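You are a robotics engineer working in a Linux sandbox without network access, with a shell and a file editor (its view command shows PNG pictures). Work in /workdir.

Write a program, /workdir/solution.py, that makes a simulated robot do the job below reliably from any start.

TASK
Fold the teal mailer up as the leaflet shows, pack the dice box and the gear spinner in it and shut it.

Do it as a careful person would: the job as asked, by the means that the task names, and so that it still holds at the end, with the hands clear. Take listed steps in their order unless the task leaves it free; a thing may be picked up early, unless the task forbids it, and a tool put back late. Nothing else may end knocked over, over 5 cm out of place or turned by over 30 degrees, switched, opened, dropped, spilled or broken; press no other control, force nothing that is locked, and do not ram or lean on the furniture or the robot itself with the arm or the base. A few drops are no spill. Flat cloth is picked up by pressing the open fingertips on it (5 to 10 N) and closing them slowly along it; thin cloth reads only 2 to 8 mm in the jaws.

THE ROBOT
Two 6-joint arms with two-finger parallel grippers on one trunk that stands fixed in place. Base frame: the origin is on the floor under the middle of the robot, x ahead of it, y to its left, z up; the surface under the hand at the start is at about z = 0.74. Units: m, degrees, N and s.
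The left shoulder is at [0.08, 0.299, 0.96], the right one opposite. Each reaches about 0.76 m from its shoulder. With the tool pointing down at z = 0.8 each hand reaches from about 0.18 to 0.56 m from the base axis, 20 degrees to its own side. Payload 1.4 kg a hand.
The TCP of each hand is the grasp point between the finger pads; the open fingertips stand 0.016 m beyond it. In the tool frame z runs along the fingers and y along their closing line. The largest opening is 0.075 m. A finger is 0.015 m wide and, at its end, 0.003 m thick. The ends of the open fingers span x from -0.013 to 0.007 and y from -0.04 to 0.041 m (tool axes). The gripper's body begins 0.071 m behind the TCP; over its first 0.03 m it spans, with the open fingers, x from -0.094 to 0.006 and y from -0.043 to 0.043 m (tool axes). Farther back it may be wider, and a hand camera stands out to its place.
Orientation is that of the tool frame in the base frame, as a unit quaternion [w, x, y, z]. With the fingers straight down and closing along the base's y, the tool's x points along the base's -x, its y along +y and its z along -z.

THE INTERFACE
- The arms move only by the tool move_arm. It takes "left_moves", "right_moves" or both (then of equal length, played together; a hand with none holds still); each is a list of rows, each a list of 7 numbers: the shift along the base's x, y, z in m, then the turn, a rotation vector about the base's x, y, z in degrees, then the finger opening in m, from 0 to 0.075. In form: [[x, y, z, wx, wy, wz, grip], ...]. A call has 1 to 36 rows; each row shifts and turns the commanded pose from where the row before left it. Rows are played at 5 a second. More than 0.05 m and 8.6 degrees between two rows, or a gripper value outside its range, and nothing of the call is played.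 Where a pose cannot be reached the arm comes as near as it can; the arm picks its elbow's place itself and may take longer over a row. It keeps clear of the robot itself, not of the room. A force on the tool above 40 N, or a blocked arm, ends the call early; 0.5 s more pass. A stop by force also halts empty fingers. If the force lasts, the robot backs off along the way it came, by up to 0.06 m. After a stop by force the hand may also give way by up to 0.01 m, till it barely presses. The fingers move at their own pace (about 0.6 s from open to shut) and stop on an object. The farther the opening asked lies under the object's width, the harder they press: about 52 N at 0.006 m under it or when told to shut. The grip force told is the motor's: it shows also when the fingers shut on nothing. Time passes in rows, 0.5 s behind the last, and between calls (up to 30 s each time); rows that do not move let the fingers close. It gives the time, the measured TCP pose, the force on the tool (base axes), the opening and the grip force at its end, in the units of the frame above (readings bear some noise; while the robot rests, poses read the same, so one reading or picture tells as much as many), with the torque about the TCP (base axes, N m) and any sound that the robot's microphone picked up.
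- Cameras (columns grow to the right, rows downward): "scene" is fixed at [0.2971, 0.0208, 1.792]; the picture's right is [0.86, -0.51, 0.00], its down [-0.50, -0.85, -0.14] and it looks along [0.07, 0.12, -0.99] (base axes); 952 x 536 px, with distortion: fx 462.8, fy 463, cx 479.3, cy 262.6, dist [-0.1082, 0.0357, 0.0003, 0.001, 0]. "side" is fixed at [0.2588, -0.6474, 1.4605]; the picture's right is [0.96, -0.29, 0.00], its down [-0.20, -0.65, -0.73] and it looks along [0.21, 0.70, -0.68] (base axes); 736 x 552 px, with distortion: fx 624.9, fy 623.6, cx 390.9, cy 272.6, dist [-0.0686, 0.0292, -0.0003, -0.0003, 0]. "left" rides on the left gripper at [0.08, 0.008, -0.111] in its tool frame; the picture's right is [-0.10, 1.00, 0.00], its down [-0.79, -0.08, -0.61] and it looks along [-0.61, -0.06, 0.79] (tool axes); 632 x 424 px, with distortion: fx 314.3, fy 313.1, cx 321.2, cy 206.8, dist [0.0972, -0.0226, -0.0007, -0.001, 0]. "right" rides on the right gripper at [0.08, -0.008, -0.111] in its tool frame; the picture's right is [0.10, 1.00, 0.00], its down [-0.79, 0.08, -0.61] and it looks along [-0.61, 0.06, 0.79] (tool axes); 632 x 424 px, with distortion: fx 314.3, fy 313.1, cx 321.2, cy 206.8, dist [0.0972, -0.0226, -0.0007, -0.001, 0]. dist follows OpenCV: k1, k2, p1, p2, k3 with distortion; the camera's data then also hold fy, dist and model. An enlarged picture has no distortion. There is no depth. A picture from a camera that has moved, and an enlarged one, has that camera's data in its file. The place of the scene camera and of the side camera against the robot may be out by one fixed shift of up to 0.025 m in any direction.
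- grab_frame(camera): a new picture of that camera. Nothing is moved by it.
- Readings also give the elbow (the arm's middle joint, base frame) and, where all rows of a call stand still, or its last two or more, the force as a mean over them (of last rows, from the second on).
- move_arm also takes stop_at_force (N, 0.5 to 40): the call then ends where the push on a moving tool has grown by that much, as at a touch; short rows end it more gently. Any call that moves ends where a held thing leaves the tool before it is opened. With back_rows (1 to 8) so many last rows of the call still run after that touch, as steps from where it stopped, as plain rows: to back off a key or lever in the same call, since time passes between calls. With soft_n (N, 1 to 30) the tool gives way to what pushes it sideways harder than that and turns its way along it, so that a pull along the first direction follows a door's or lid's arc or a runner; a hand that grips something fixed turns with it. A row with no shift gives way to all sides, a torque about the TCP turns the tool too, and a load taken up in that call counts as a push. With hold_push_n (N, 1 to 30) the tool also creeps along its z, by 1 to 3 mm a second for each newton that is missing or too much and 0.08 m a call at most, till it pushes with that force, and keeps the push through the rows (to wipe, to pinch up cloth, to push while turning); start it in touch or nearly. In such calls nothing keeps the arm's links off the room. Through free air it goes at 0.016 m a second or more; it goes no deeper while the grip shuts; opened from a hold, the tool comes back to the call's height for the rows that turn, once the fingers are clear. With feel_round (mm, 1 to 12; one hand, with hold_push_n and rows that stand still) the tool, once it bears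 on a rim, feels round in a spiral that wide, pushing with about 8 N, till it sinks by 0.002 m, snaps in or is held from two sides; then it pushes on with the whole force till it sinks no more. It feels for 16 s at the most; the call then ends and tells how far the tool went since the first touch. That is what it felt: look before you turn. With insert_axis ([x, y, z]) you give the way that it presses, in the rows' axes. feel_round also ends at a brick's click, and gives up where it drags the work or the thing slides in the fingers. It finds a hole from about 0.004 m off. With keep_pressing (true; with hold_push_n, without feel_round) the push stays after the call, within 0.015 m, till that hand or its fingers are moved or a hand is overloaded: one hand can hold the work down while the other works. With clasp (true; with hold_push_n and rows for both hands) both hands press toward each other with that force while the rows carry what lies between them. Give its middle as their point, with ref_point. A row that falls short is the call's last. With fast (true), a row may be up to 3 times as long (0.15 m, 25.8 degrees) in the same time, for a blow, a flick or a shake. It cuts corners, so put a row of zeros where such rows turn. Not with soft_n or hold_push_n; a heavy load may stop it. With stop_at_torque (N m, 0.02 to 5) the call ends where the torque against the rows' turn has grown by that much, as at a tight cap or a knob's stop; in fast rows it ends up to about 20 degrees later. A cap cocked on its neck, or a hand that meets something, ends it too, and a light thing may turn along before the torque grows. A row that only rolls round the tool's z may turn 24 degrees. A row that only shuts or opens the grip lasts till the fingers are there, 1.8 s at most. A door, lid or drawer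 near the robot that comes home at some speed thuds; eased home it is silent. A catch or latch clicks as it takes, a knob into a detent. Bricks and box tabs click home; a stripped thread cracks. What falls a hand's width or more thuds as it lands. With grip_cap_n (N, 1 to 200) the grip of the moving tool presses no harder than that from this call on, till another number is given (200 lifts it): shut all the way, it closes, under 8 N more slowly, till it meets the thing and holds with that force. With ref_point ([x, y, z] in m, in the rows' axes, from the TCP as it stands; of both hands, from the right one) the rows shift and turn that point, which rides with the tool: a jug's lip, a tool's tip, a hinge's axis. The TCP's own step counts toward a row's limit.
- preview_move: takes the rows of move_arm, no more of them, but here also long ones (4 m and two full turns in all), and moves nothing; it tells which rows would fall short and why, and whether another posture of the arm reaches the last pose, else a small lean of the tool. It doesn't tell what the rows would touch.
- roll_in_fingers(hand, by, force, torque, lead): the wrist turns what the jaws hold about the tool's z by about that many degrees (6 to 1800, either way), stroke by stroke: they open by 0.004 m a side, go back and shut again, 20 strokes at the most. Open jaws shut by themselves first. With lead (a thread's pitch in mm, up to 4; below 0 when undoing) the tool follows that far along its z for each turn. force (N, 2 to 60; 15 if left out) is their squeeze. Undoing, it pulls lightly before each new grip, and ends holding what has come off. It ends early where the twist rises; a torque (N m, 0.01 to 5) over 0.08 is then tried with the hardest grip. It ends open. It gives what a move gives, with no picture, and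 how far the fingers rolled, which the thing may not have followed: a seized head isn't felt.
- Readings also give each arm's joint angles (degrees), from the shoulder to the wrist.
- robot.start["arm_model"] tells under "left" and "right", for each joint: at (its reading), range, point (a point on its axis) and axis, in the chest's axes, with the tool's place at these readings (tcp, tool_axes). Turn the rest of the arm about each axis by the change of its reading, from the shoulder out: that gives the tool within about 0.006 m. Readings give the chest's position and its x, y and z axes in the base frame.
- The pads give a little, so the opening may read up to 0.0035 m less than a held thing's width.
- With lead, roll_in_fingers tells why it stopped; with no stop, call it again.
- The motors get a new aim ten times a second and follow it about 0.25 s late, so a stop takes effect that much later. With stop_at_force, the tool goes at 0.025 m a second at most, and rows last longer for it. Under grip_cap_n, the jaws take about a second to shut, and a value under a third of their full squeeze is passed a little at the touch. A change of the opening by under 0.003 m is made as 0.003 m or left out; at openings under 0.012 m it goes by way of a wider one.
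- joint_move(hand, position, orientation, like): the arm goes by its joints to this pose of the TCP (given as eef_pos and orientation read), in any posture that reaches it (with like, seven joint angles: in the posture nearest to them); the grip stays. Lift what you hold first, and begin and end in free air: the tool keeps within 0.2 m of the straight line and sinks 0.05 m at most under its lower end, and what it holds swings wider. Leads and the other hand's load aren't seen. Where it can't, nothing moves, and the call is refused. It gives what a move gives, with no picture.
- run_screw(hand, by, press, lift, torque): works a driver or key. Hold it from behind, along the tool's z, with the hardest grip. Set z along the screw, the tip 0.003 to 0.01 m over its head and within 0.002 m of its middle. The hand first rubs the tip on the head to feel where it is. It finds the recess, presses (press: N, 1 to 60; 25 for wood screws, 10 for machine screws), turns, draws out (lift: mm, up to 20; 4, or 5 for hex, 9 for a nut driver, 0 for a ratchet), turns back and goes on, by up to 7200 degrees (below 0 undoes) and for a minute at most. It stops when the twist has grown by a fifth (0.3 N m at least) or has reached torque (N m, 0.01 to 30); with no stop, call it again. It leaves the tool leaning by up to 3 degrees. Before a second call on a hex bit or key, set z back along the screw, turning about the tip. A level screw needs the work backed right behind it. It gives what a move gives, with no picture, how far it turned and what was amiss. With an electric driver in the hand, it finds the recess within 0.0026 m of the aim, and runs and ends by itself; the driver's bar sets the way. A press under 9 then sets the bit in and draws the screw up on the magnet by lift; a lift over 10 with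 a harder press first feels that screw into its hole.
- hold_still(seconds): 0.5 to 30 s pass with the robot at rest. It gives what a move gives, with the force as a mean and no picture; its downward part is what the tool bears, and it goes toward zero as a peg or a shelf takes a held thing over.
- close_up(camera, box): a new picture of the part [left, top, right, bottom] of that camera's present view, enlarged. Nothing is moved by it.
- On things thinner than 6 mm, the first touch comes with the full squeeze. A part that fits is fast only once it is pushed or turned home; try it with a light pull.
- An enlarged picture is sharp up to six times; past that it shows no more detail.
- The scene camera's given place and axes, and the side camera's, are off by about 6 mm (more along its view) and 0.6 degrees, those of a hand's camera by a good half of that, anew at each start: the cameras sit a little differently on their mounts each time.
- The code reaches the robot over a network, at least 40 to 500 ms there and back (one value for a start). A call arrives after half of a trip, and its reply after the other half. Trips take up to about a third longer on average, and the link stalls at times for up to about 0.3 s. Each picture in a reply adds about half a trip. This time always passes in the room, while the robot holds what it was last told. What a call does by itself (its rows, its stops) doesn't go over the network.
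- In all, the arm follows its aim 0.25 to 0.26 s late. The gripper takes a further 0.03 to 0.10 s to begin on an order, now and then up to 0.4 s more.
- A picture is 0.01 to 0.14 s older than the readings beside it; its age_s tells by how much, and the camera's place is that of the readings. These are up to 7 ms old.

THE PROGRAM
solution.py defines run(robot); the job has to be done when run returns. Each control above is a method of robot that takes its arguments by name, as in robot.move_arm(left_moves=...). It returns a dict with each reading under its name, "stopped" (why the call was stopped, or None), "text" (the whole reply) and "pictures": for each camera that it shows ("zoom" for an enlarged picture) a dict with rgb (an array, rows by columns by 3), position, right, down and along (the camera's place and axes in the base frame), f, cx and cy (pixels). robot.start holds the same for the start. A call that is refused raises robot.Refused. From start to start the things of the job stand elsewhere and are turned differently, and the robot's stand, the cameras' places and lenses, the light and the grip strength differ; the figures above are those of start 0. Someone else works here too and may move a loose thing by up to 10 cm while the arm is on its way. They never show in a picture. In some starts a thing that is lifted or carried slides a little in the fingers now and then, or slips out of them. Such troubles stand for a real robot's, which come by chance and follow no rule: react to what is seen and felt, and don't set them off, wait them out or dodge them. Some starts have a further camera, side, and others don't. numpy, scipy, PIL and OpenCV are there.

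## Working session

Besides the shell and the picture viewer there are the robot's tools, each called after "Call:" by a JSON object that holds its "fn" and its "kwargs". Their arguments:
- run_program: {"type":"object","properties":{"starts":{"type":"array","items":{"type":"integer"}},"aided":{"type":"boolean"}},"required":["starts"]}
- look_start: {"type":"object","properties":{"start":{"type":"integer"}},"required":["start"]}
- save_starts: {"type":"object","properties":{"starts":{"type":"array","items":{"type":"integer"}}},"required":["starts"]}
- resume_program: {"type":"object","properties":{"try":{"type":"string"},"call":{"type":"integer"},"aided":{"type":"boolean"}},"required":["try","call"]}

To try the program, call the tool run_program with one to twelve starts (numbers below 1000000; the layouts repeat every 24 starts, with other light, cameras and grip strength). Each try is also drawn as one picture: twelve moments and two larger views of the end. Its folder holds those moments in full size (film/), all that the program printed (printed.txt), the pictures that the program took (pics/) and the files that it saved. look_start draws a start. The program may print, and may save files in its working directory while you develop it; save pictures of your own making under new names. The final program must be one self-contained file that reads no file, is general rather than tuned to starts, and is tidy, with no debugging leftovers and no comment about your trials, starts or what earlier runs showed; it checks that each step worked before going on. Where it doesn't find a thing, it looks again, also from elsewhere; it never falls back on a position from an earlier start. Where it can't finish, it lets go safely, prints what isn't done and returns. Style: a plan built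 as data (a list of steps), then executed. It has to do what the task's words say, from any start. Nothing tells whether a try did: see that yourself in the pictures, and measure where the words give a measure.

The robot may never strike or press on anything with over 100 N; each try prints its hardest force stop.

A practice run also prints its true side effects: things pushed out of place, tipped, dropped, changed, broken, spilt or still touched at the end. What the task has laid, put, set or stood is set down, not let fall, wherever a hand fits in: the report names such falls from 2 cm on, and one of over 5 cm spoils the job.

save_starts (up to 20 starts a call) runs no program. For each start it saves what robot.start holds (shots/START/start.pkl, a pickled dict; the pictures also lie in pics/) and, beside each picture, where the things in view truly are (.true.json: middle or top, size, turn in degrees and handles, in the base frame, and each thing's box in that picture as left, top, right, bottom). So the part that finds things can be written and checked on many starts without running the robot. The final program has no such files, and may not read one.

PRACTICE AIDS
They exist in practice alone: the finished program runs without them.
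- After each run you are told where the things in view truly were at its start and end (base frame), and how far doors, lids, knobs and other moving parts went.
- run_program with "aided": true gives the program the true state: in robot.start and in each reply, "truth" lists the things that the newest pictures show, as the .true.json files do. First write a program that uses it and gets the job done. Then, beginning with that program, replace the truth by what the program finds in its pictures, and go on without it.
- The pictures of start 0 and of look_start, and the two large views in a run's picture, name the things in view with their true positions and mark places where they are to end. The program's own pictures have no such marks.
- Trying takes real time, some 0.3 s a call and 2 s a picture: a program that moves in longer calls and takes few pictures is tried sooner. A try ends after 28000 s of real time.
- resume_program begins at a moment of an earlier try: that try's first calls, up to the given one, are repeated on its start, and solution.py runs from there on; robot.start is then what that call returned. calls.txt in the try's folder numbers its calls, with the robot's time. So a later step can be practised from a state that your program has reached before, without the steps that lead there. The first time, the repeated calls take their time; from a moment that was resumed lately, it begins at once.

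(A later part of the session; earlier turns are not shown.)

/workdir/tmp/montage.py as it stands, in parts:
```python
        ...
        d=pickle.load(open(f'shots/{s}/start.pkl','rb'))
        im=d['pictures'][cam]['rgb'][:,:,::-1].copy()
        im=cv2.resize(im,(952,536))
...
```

View /workdir/tmp/m_scene_0.png

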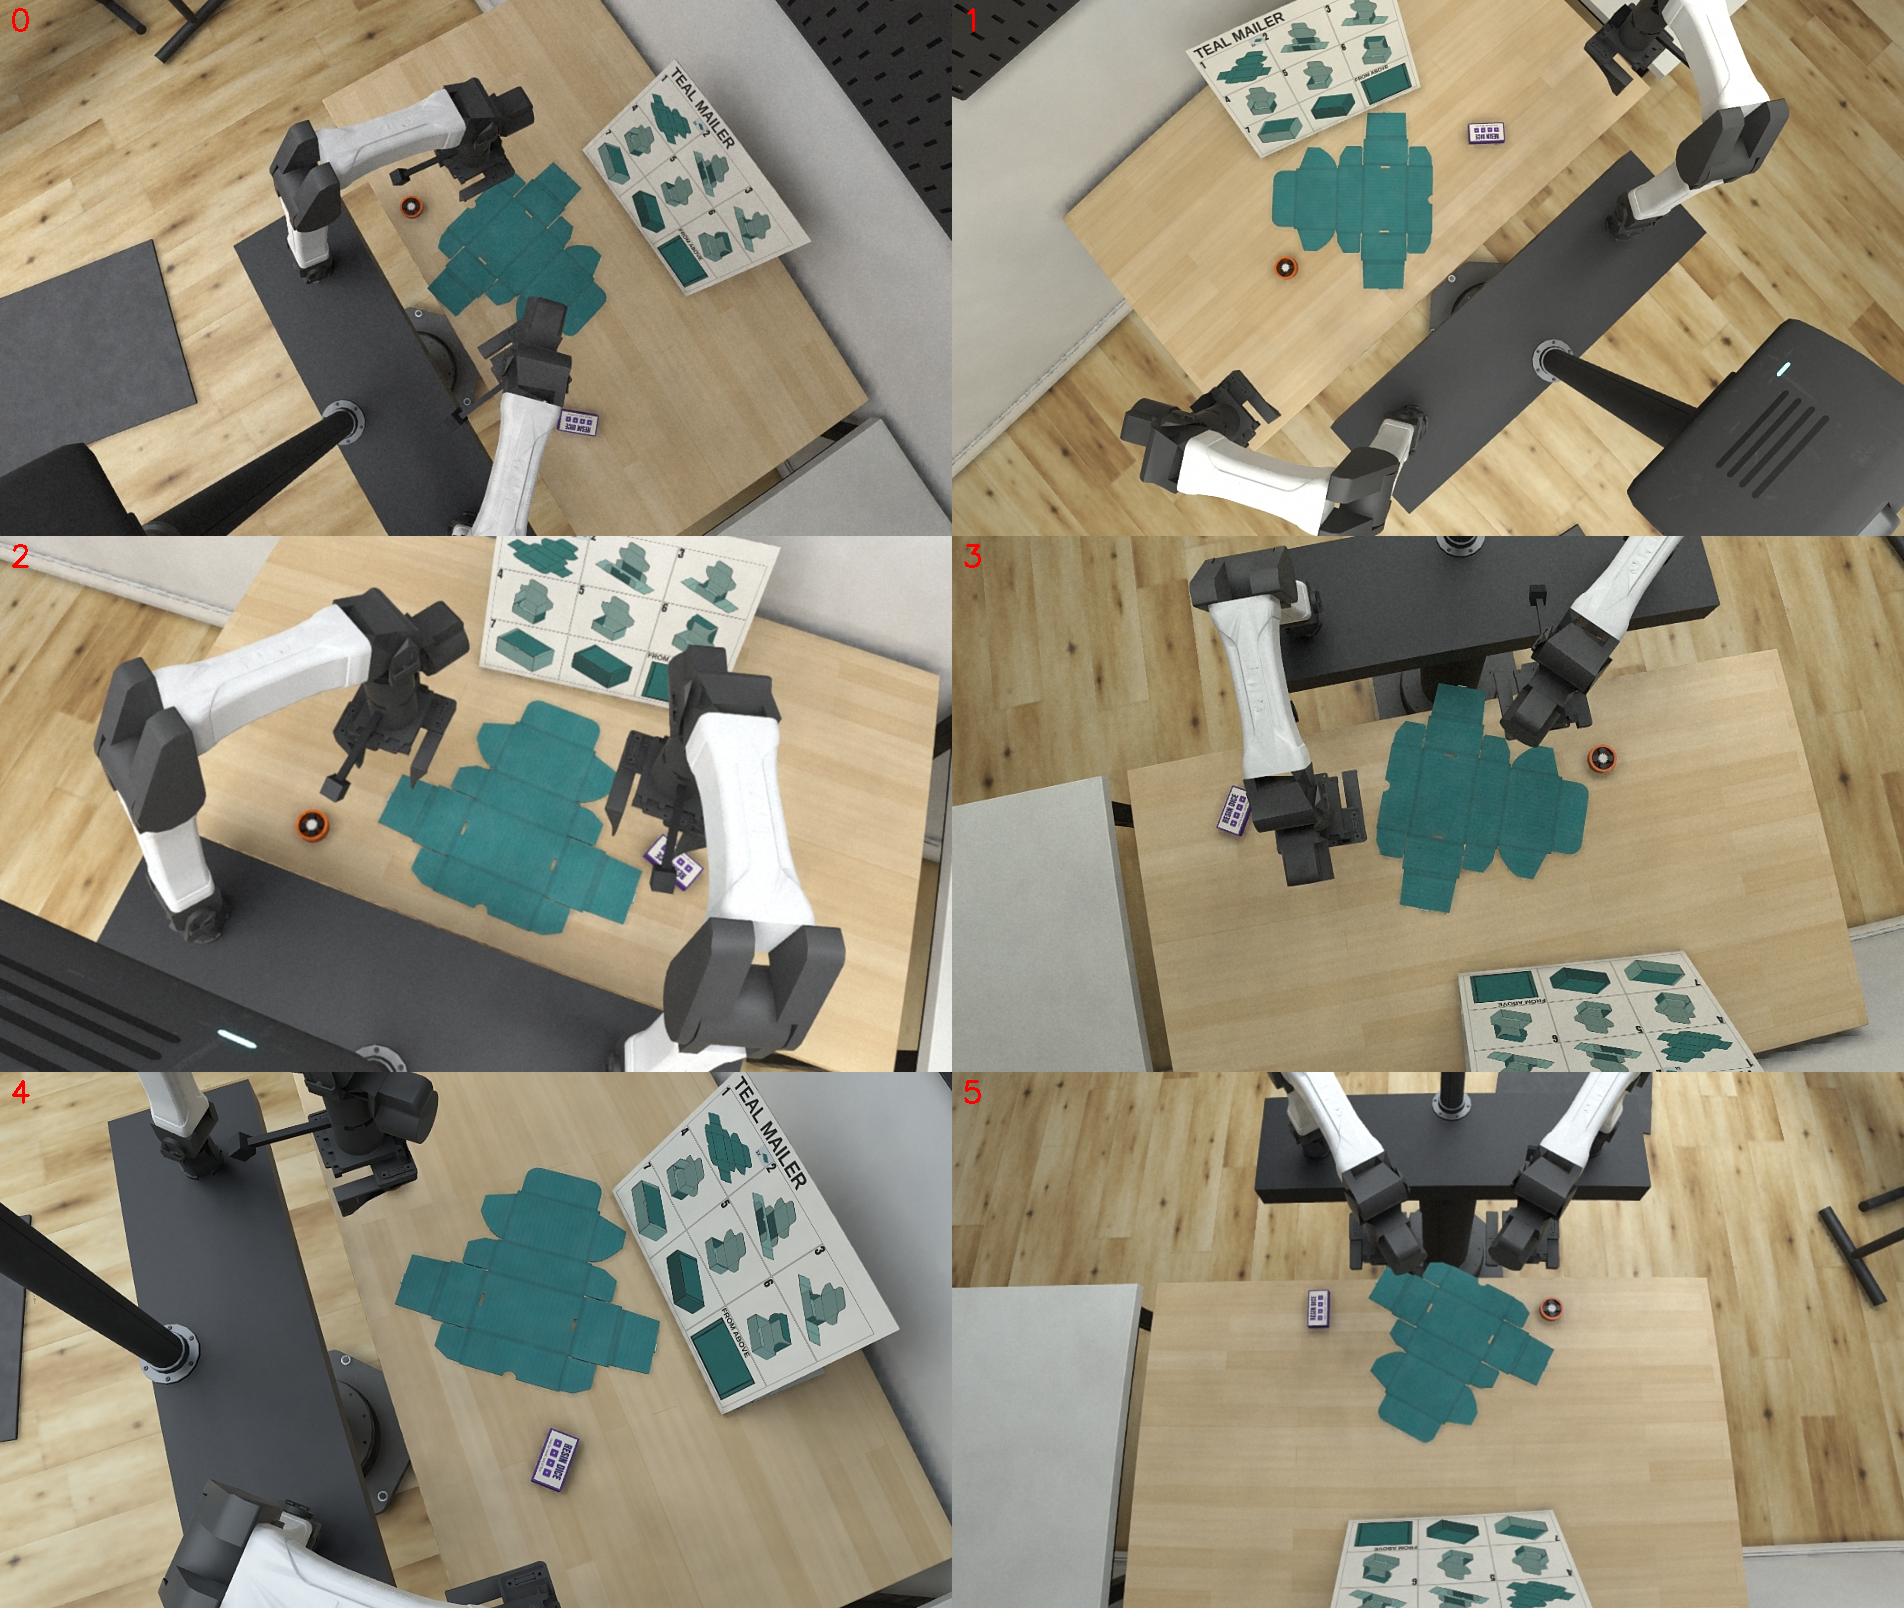

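View /workdir/tmp/m_scene_1.png

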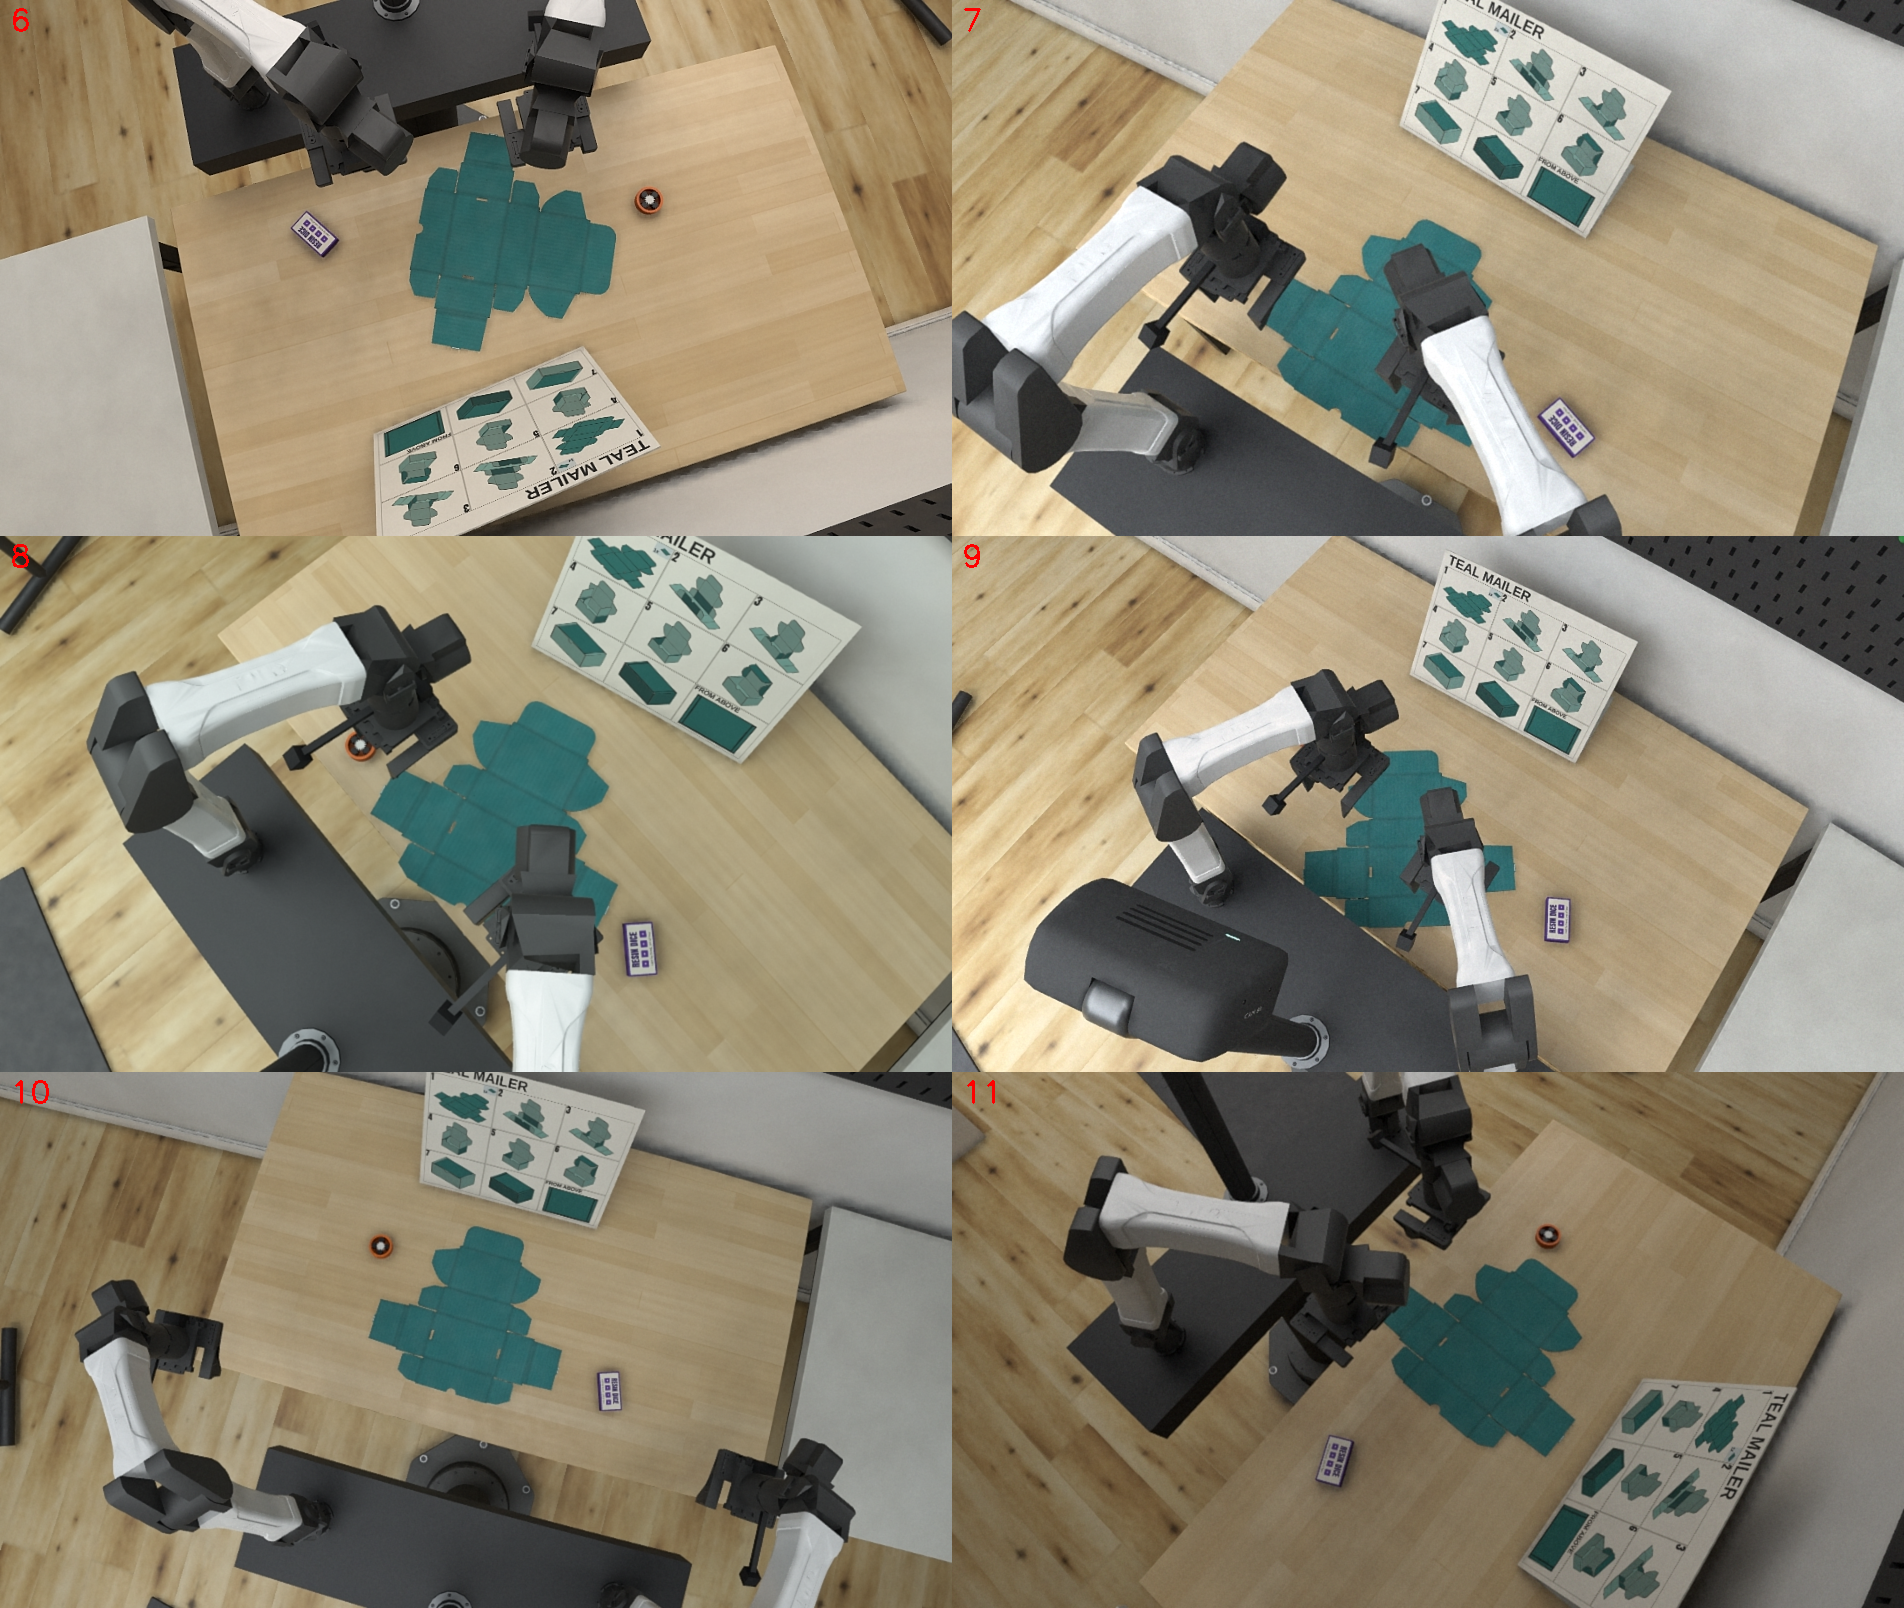

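View /workdir/tmp/m_scene_2.png

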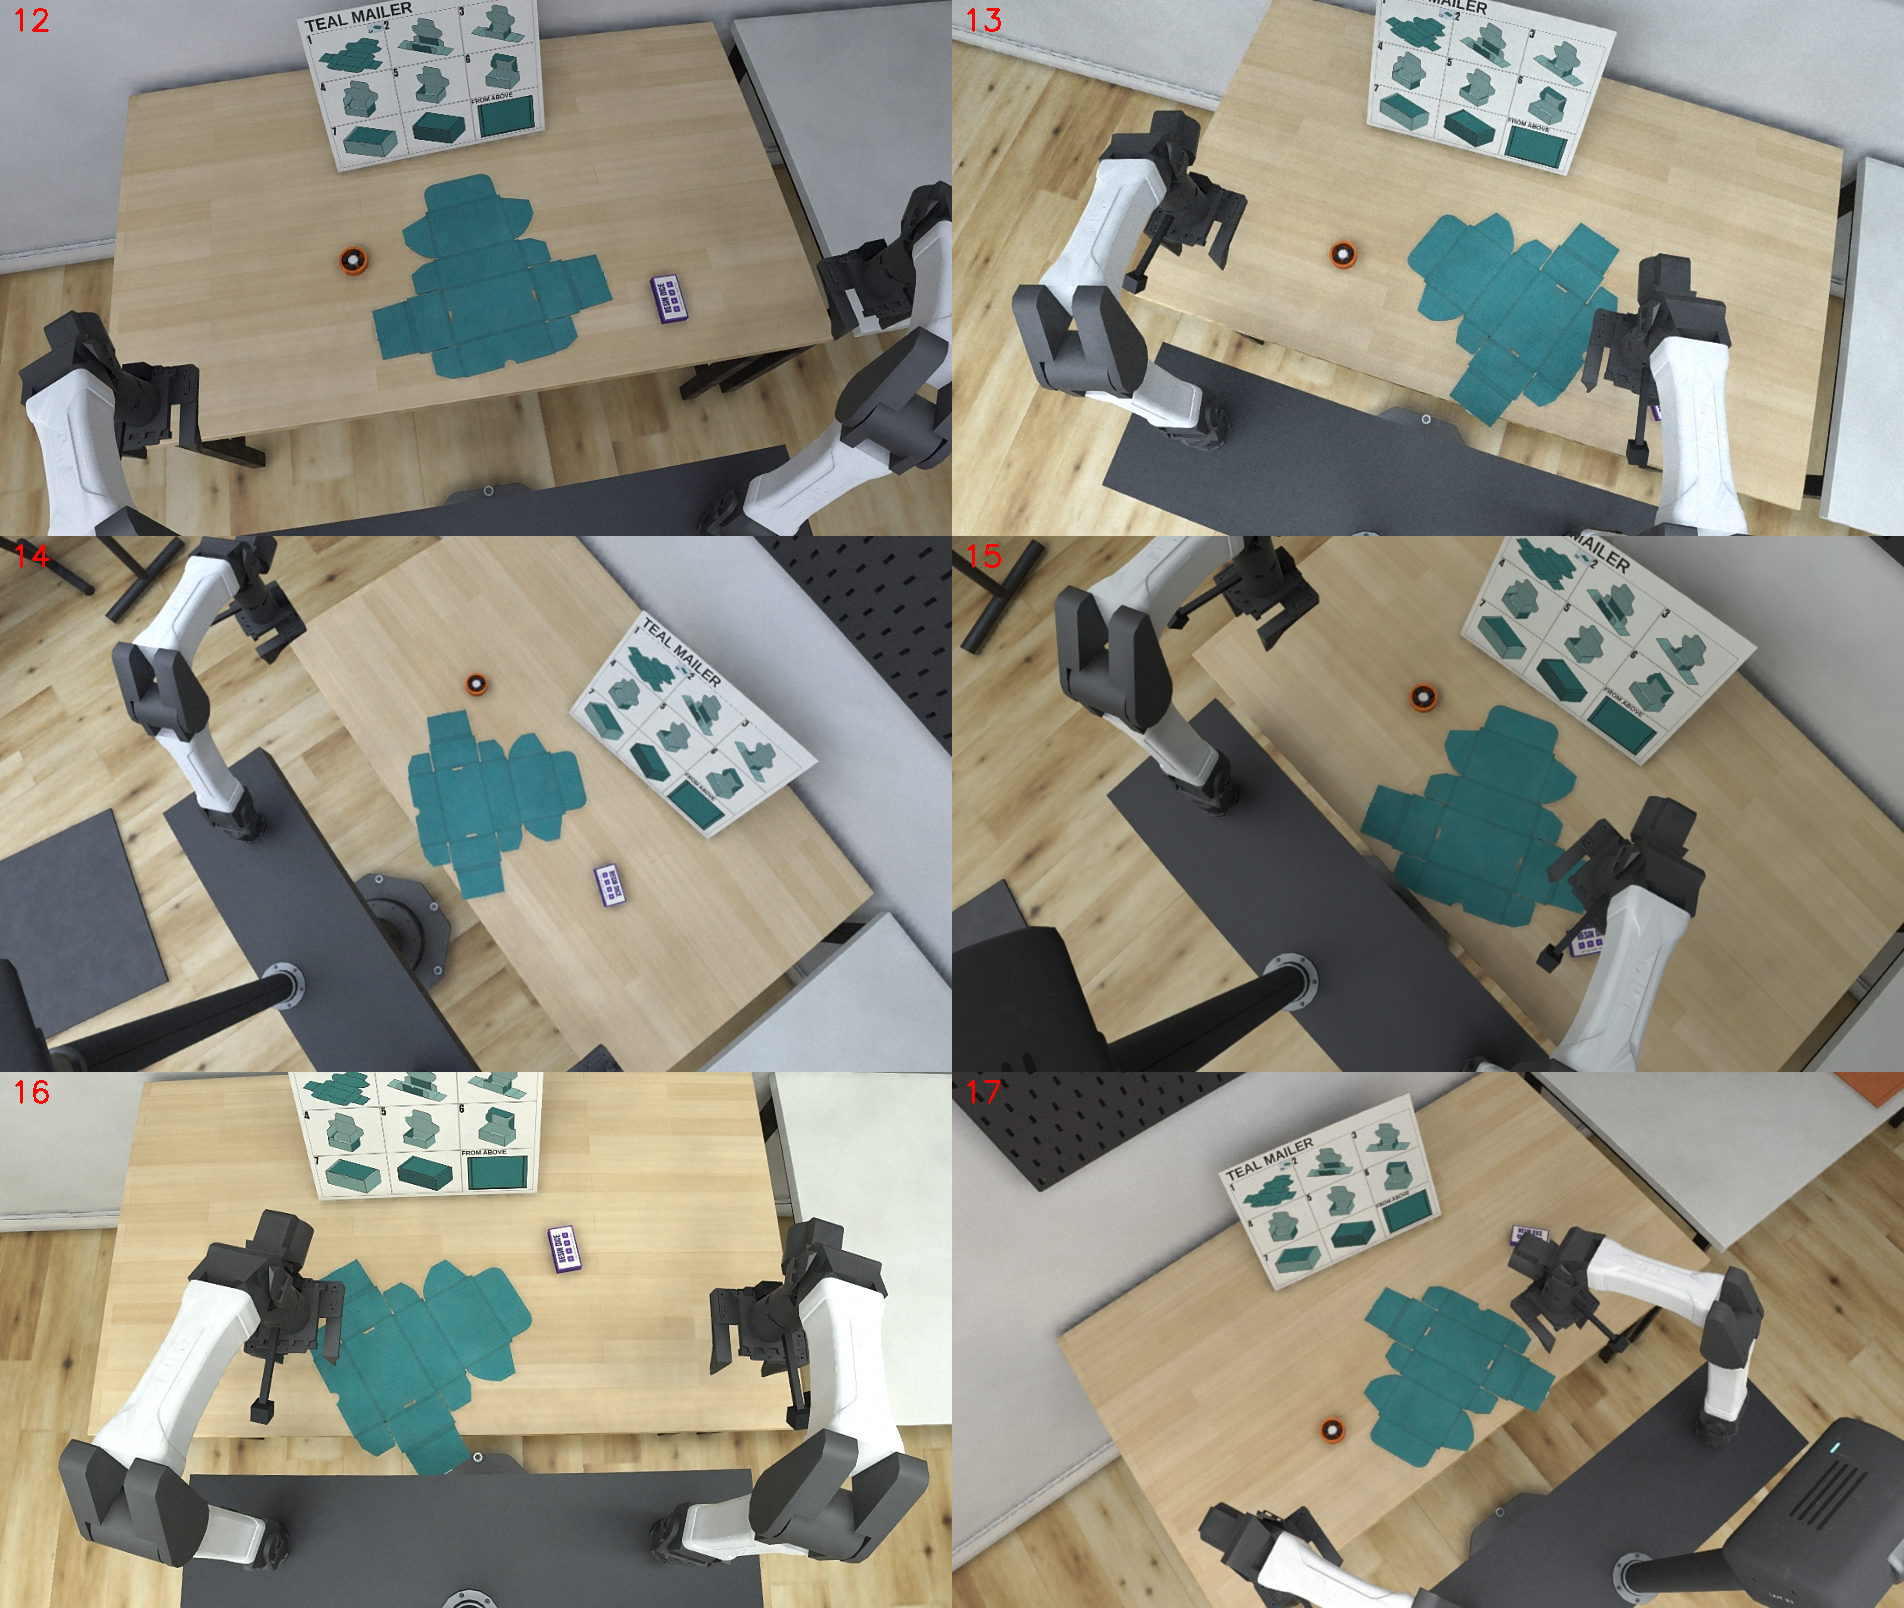

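View /workdir/tmp/m_scene_3.png

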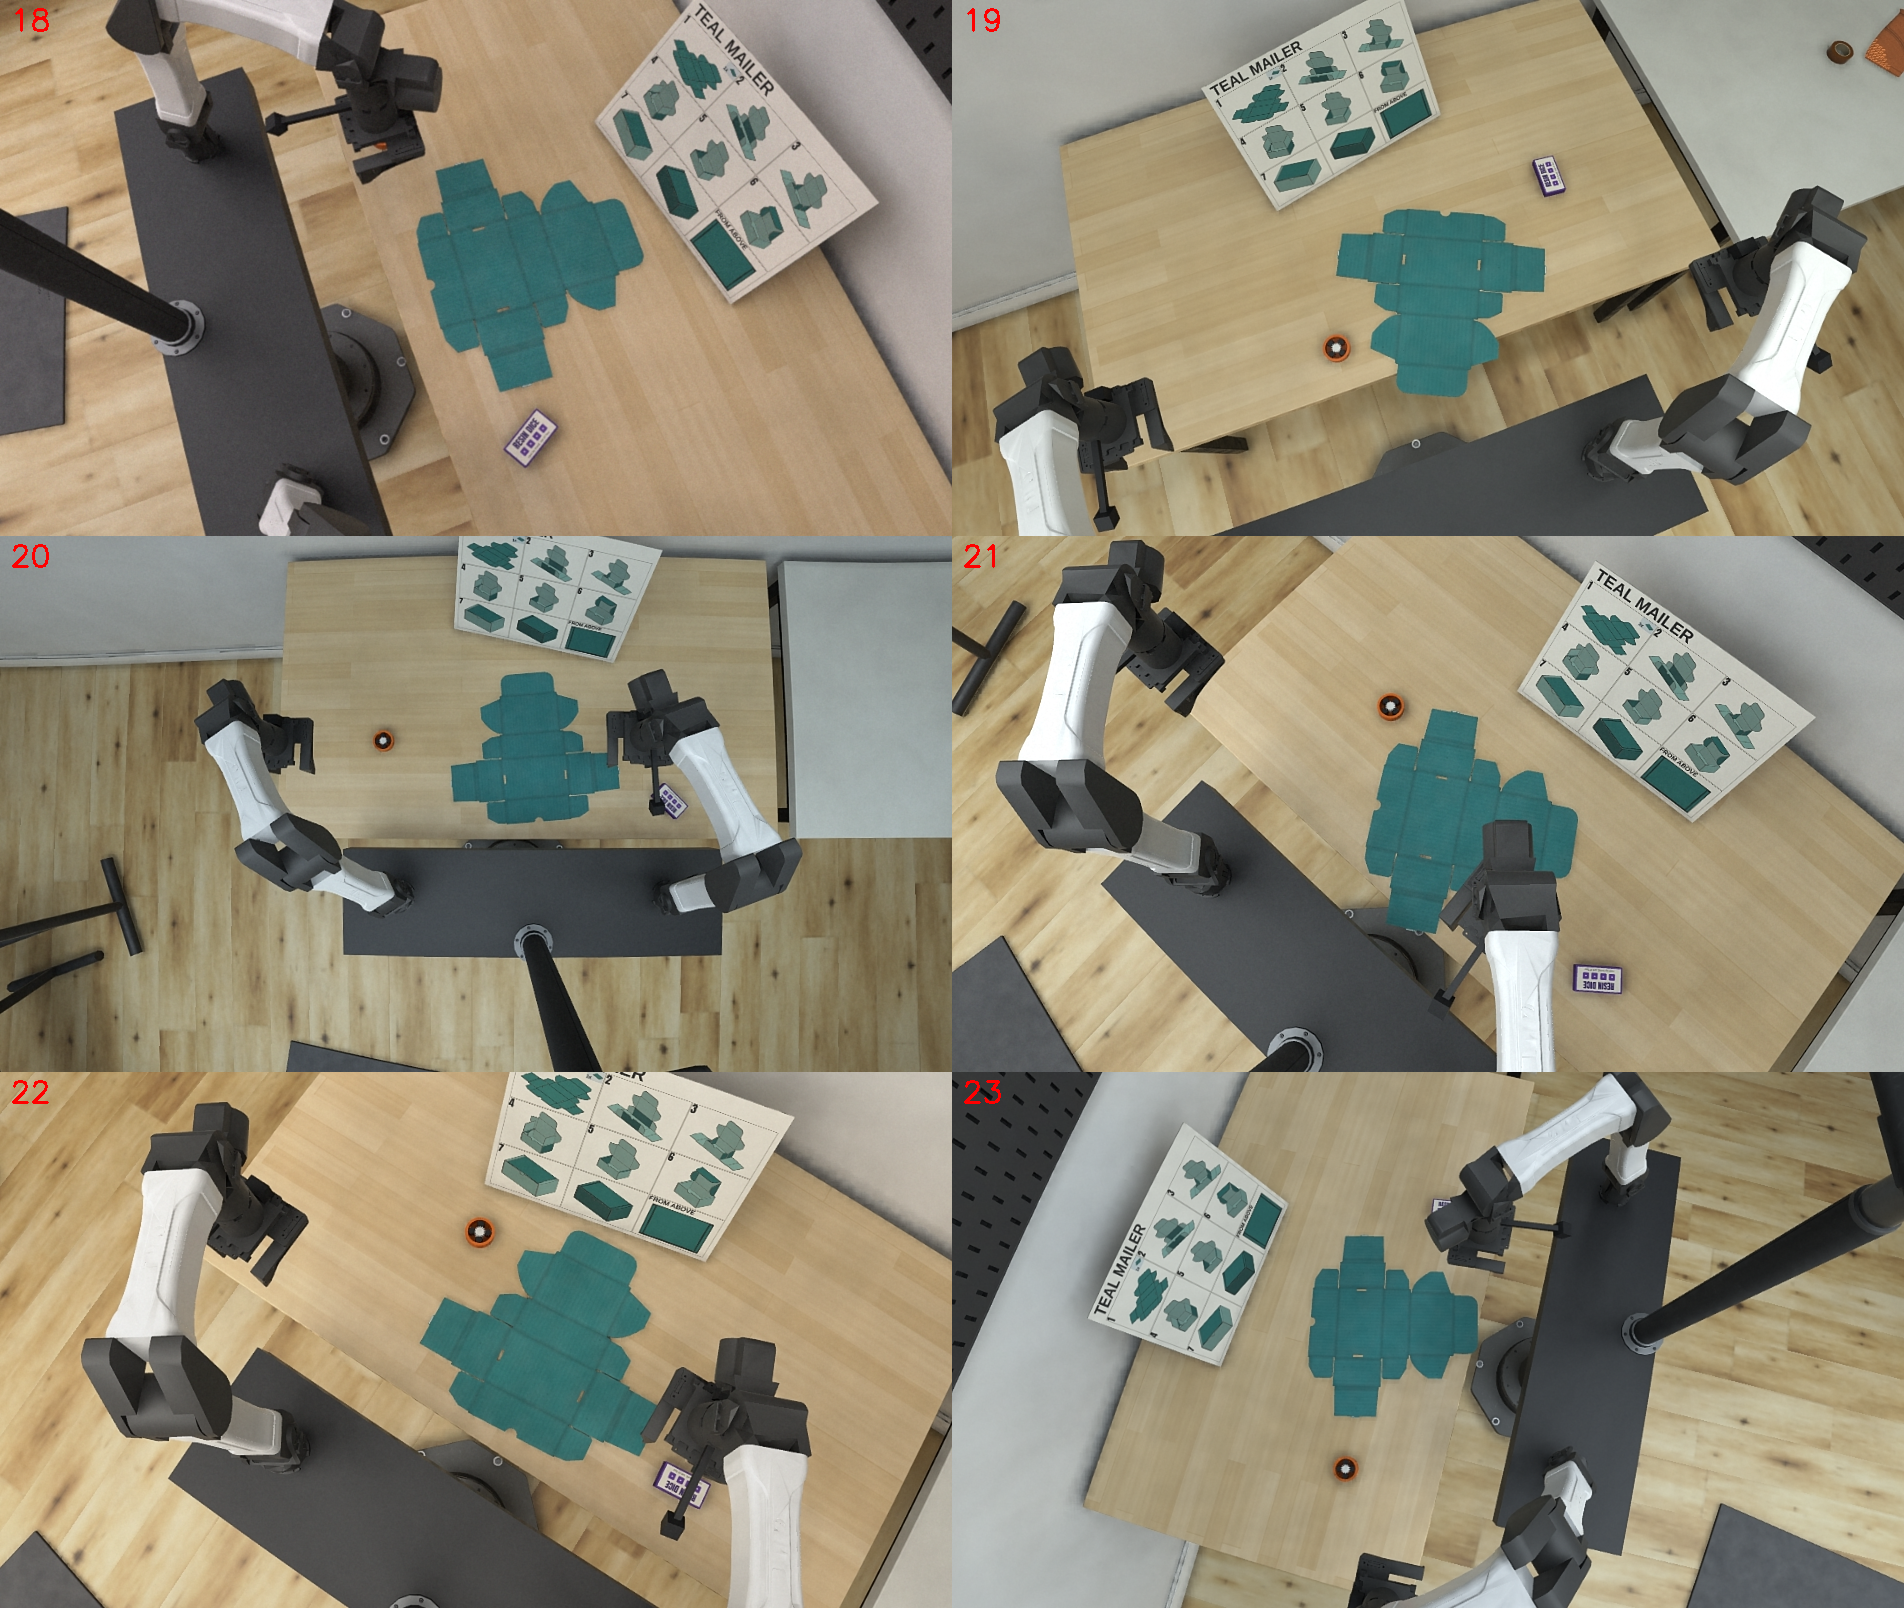

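```bash
cd /workdir; cat > solution.py <<'E'
import numpy as np, pickle, json
from PIL import Image
def run(robot):
    print([m for m in dir(robot) if not m.startswith('_')])
    print(json.dumps(robot.start['truth'],indent=0,default=str).replace('\n',''))
    def z(cam,box,name):
        r=robot.close_up(camera=cam,box=box)
        p=r['pictures']['zoom']
        print(name,p['rgb'].shape,{k:v for k,v in p.items() if k!='rgb'}, r['time'] if 'time' in r else r.keys())
        Image.fromarray(p['rgb']).save(name+'.png')
        return r
    r=z('scene',[290,0,560,180],'leaf')
    print(r['text'])
    z('scene',[360,160,630,390],'blank')
    z('scene',[300,20,420,130],'leafA')
    z('scene',[400,0,550,100],'leafB')
    z('scene',[400,50,550,150],'leafC')
    z('scene',[320,70,470,175],'leafD')
    z('scene',[400,280,530,385],'blankA')
    z('scene',[490,230,620,350],'blankB')
    z('scene',[400,165,550,275],'blankC')
E
```

```text
(no output)
```

Call:
{"fn": "run_program", "kwargs": {"starts": [12], "aided": true}}

```text
start 12: the program ran to its end; ended at 5 s after 9 calls; force stops 0; side effects: none; picture: runs/003_start12/film.png
truly, at the start (base frame, m): teal mailer middle [0.489, -0.047, 0.741], turned -84.0 degrees; dice box middle [0.449, -0.359, 0.749], turned 0.0 degrees; teal mailer inside top [0.493, -0.046, 0.743], turned -84.0 degrees; gear spinner middle [0.61, 0.191, 0.748], turned -107.0 degrees; teal mailer left inner wall middle [0.469, 0.133, 0.741], turned to -0.0 degrees (shut 90.0, open 0.0); teal mailer left wall top middle [0.473, 0.1, 0.741], turned to -0.0 degrees (shut 90.0, open 0.0); teal mailer right inner wall middle [0.508, -0.227, 0.741], turned to -0.0 degrees (shut 90.0, open 0.0)
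truly, at the end (base frame, m): teal mailer middle [0.489, -0.047, 0.741], turned -84.0 degrees; dice box middle [0.449, -0.359, 0.749], turned 0.0 degrees; teal mailer inside top [0.493, -0.046, 0.743], turned -84.0 degrees; gear spinner middle [0.61, 0.191, 0.748], turned -107.0 degrees; teal mailer left inner wall middle [0.469, 0.133, 0.741], turned to -0.0 degrees (shut 90.0, open 0.0); teal mailer left wall top middle [0.473, 0.1, 0.741], turned to -0.0 degrees (shut 90.0, open 0.0); teal mailer right inner wall middle [0.508, -0.227, 0.741], turned to -0.0 degrees (shut 90.0, open 0.0)
truly, parts that move: teal mailer left inner wall turns from 90 (shut) to 0 (open) degrees: -0 at the start, -0 to -0 on the way, -0 at the end; teal mailer left wall top turns from 90 (shut) to 0 (open) degrees: -0 at the start, -0 to -0 on the way, -0 at the end; teal mailer right inner wall turns from 90 (shut) to 0 (open) degrees: -0 at the start, -0 to -0 on the way, -0 at the end

leafA (537, 952, 3) {'position': array([0.1388, 0.0335, 1.8048]), 'right': array([-0.1476, -0.989 ,  0.    ]), 'down': array([-0.9118,  0.1361, -0.3875]), 'along': array([ 0.3832, -0.0572, -0.9219]), 'f': 2963.2, 'cx': 1042.9, 'cy': 1157.2, 'age_s': 0.025} dict_keys(['stopped', 'text', '4.65 times; it has an f, cx and cy of its own', 'truth', 'pictures'])
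leafB (537, 952, 3) {'position': array([0.1388, 0.0335, 1.8048]), 'right': array([-0.1476, -0.989 ,  0.    ]), 'down': array([-0.9118,  0.1361, -0.3875]), 'along': array([ 0.3832, -0.0572, -0.9219]), 'f': 3279.1, 'cx': 499.1, 'cy': 1379.7, 'age_s': 0.043} dict_keys(['stopped', 'text', '5.15 times; it has an f, cx and cy of its own', 'truth', 'pictures'])
leafC (537, 952, 3) {'position': array([0.1388, 0.0335, 1.8048]), 'right': array([-0.1476, -0.989 ,  0.    ]), 'down': array([-0.9118,  0.1361, -0.3875]), 'along': array([ 0.3832, -0.0572, -0.9219]), 'f': 3329.5, 'cx': 499.2, 'cy': 1127.3, 'age_s': 0.038} dict_keys(['stopped', 'text', '5.23 times; it has an f, cx and cy of its own', 'truth', 'pictures'])
leafD (537, 952, 3) {'position': array([0.1388, 0.0335, 1.8048]), 'right': array([-0.1476, -0.989 ,  0.    ]), 'down': array([-0.9118,  0.1361, -0.3875]), 'along': array([ 0.3832, -0.0572, -0.9219]), 'f': 3159.8, 'cx': 901.7, 'cy': 972.1, 'age_s': 0.027} dict_keys(['stopped', 'text', '4.96 times; it has an f, cx and cy of its own', 'truth', 'pictures'])
blankA (537, 952, 3) {'position': array([0.1388, 0.0335, 1.8048]), 'right': array([-0.1476, -0.989 ,  0.    ]), 'down': array([-0.9118,  0.1361, -0.3875]), 'along': array([ 0.3832, -0.0572, -0.9219]), 'f': 3233.0, 'cx': 549.2, 'cy': -88.5, 'age_s': 0.046} dict_keys(['stopped', 'text', '5.08 times; it has an f, cx and cy of its own', 'truth', 'pictures'])
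blankB (537, 952, 3) {'position': array([0.1388, 0.0335, 1.8048]), 'right': array([-0.1476, -0.989 ,  0.    ]), 'down': array([-0.9118,  0.1361, -0.3875]), 'along': array([ 0.3832, -0.0572, -0.9219]), 'f': 2830.0, 'cx': 137.3, 'cy': 145.7, 'age_s': 0.047} dict_keys(['stopped', 'text', '4.45 times; it has an f, cx and cy of its own', 'truth', 'pictures'])
blankC (537, 952, 3) {'position': array([0.1388, 0.0335, 1.8048]), 'right': array([-0.1476, -0.989 ,  0.    ]), 'down': array([-0.9118,  0.1361, -0.3875]), 'along': array([ 0.3832, -0.0572, -0.9219]), 'f': 3094.7, 'cx': 497.1, 'cy': 476.2, 'age_s': 0.029} dict_keys(['stopped', 'text', '4.86 times; it has an f, cx and cy of its own', 'truth', 'pictures'])
```

```bash
cd /workdir; ls -R runs/003_start12; head -c 6000 runs/003_start12/printed.txt; cat runs/003_start12/calls.txt; cd runs/003_start12; python3 -c "
import cv2,numpy as np,glob
g=lambda n: cv2.imread(glob.glob('**/'+n+'.png',recursive=True)[0])
cv2.imwrite('/workdir/tmp/a.png',np.vstack([np.hstack([g('leafA'),g('leafB')]),np.hstack([g('leafD'),g('leafC')])]))
cv2.imwrite('/workdir/tmp/b.png',np.vstack([np.hstack([g('blank'),g('blankC')]),np.hstack([g('blankA'),g('blankB')])]))
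"
```

```text
runs/003_start12:
blank.png
blankA.png
blankB.png
blankC.png
calls.txt
film
film.png
leaf.png
leafA.png
leafB.png
leafC.png
leafD.png
pics
printed.txt
solution.py

runs/003_start12/film:
00_0s.png
01_0s.png
02_0s.png
03_0s.png
04_0s.png
05_0s.png
06_5s.png
07_5s.png
08_5s.png
09_5s.png
10_5s.png
11_5s.png

runs/003_start12/pics:
000_left.json
000_left.png
000_right.json
000_right.png
000_scene.json
000_scene.png
000_side.json
000_side.png
001_zoom.json
001_zoom.png
002_zoom.json
002_zoom.png
003_zoom.json
003_zoom.png
004_zoom.json
004_zoom.png
005_zoom.json
005_zoom.png
006_zoom.json
006_zoom.png
007_zoom.json
007_zoom.png
008_zoom.json
008_zoom.png
009_zoom.json
009_zoom.png
['Refused', 'start']
[{"name": "teal mailer","centre": [0.489,-0.047,0.741],"size": [0.166,0.103,0.003],"yaw": -84.0,"tilt": 0,"foot_top_z": [0.74,0.743]},{"name": "dice box","centre": [0.449,-0.359,0.749],"size": [0.084,0.046,0.018],"yaw": 0.0,"tilt": 0,"foot_top_z": [0.74,0.758]},{"name": "teal mailer inside","top": [0.493,-0.046,0.743],"size": [0.122,0.076],"yaw": -84.0},{"name": "gear spinner","centre": [0.61,0.191,0.748],"size": [0.052,0.052,0.016],"yaw": -107.0,"tilt": 0,"foot_top_z": [0.74,0.756]},{"name": "teal mailer left inner wall","centre": [0.469,0.133,0.741],"handles": [[0.466,0.155,0.741]],"moves": "turns","axis": [0.99,0.11,0.0],"pivot": [0.472,0.103,0.741],"now": -0.0,"shut_open": [90.0,0.0]},{"name": "teal mailer left wall top","centre": [0.473,0.1,0.741],"moves": "turns","axis": [0.99,0.11,0.0],"pivot": [0.473,0.097,0.741],"now": -0.0,"shut_open": [90.0,0.0]},{"name": "teal mailer right inner wall","centre": [0.508,-0.227,0.741],"handles": [[0.511,-0.249,0.741]],"moves": "turns","axis": [-0.99,-0.11,0.0],"pivot": [0.505,-0.197,0.741],"now": -0.0,"shut_open": [90.0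,0.0]}]
leaf (537, 952, 3) {'position': array([0.1388, 0.0335, 1.8048]), 'right': array([-0.1476, -0.989 ,  0.    ]), 'down': array([-0.9118,  0.1361, -0.3875]), 'along': array([ 0.3832, -0.0572, -0.9219]), 'f': 1825.0, 'cx': 637.5, 'cy': 774.1, 'age_s': 0.037} dict_keys(['stopped', 'text', '2.87 times; it has an f, cx and cy of its own', 'truth', 'pictures'])
2.87 times; it has an f, cx and cy of its own
blank (537, 952, 3) {'position': array([0.1388, 0.0335, 1.8048]), 'right': array([-0.1476, -0.989 ,  0.    ]), 'down': array([-0.9118,  0.1361, -0.3875]), 'along': array([ 0.3832, -0.0572, -0.9219]), 'f': 1472.6, 'cx': 439.2, 'cy': 239.1, 'age_s': 0.026} dict_keys(['stopped', 'text', '2.31 times; it has an f, cx and cy of its own', 'truth', 'pictures'])
leafA (537, 952, 3) {'position': array([0.1388, 0.0335, 1.8048]), 'right': array([-0.1476, -0.989 ,  0.    ]), 'down': array([-0.9118,  0.1361, -0.3875]), 'along': array([ 0.3832, -0.0572, -0.9219]), 'f': 2963.2, 'cx': 1042.9, 'cy': 1157.2, 'age_s': 0.025} dict_keys(['stopped', 'text', '4.65 times; it has an f, cx and cy of its own', 'truth', 'pictures'])
leafB (537, 952, 3) {'position': array([0.1388, 0.0335, 1.8048]), 'right': array([-0.1476, -0.989 ,  0.    ]), 'down': array([-0.9118,  0.1361, -0.3875]), 'along': array([ 0.3832, -0.0572, -0.9219]), 'f': 3279.1, 'cx': 499.1, 'cy': 1379.7, 'age_s': 0.043} dict_keys(['stopped', 'text', '5.15 times; it has an f, cx and cy of its own', 'truth', 'pictures'])
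leafC (537, 952, 3) {'position': array([0.1388, 0.0335, 1.8048]), 'right': array([-0.1476, -0.989 ,  0.    ]), 'down': array([-0.9118,  0.1361, -0.3875]), 'along': array([ 0.3832, -0.0572, -0.9219]), 'f': 3329.5, 'cx': 499.2, 'cy': 1127.3, 'age_s': 0.038} dict_keys(['stopped', 'text', '5.23 times; it has an f, cx and cy of its own', 'truth', 'pictures'])
leafD (537, 952, 3) {'position': array([0.1388, 0.0335, 1.8048]), 'right': array([-0.1476, -0.989 ,  0.    ]), 'down': array([-0.9118,  0.1361, -0.3875]), 'along': array([ 0.3832, -0.0572, -0.9219]), 'f': 3159.8, 'cx': 901.7, 'cy': 972.1, 'age_s': 0.027} dict_keys(['stopped', 'text', '4.96 times; it has an f, cx and cy of its own', 'truth', 'pictures'])
blankA (537, 952, 3) {'position': array([0.1388, 0.0335, 1.8048]), 'right': array([-0.1476, -0.989 ,  0.    ]), 'down': array([-0.9118,  0.1361, -0.3875]), 'along': array([ 0.3832, -0.0572, -0.9219]), 'f': 3233.0, 'cx': 549.2, 'cy': -88.5, 'age_s': 0.046} dict_keys(['stopped', 'text', '5.08 times; it has an f, cx and cy of its own', 'truth', 'pictures'])
blankB (537, 952, 3) {'position': array([0.1388, 0.0335, 1.8048]), 'right': array([-0.1476, -0.989 ,  0.    ]), 'down': array([-0.9118,  0.1361, -0.3875]), 'along': array([ 0.3832, -0.0572, -0.9219]), 'f': 2830.0, 'cx': 137.3, 'cy': 145.7, 'age_s': 0.047} dict_keys(['stopped', 'text', '4.45 times; it has an f, cx and cy of its own', 'truth', 'pictures'])
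blankC (537, 952, 3) {'position': array([0.1388, 0.0335, 1.8048]), 'right': array([-0.1476, -0.989 ,  0.    ]), 'down': array([-0.9118,  0.1361, -0.3875]), 'along': array([ 0.3832, -0.0572, -0.9219]), 'f': 3094.7, 'cx': 497.1, 'cy': 476.2, 'age_s': 0.029} dict_keys(['stopped', 'text', '4.86 times; it has an f, cx and cy of its own', 'truth', 'pictures'])
1 0.1 s close_up
2 0.6 s close_up
3 1.2 s close_up
4 1.7 s close_up
5 2.3 s close_up
6 2.8 s close_up
7 3.3 s close_up
8 4.0 s close_up
9 4.5 s close_up
```

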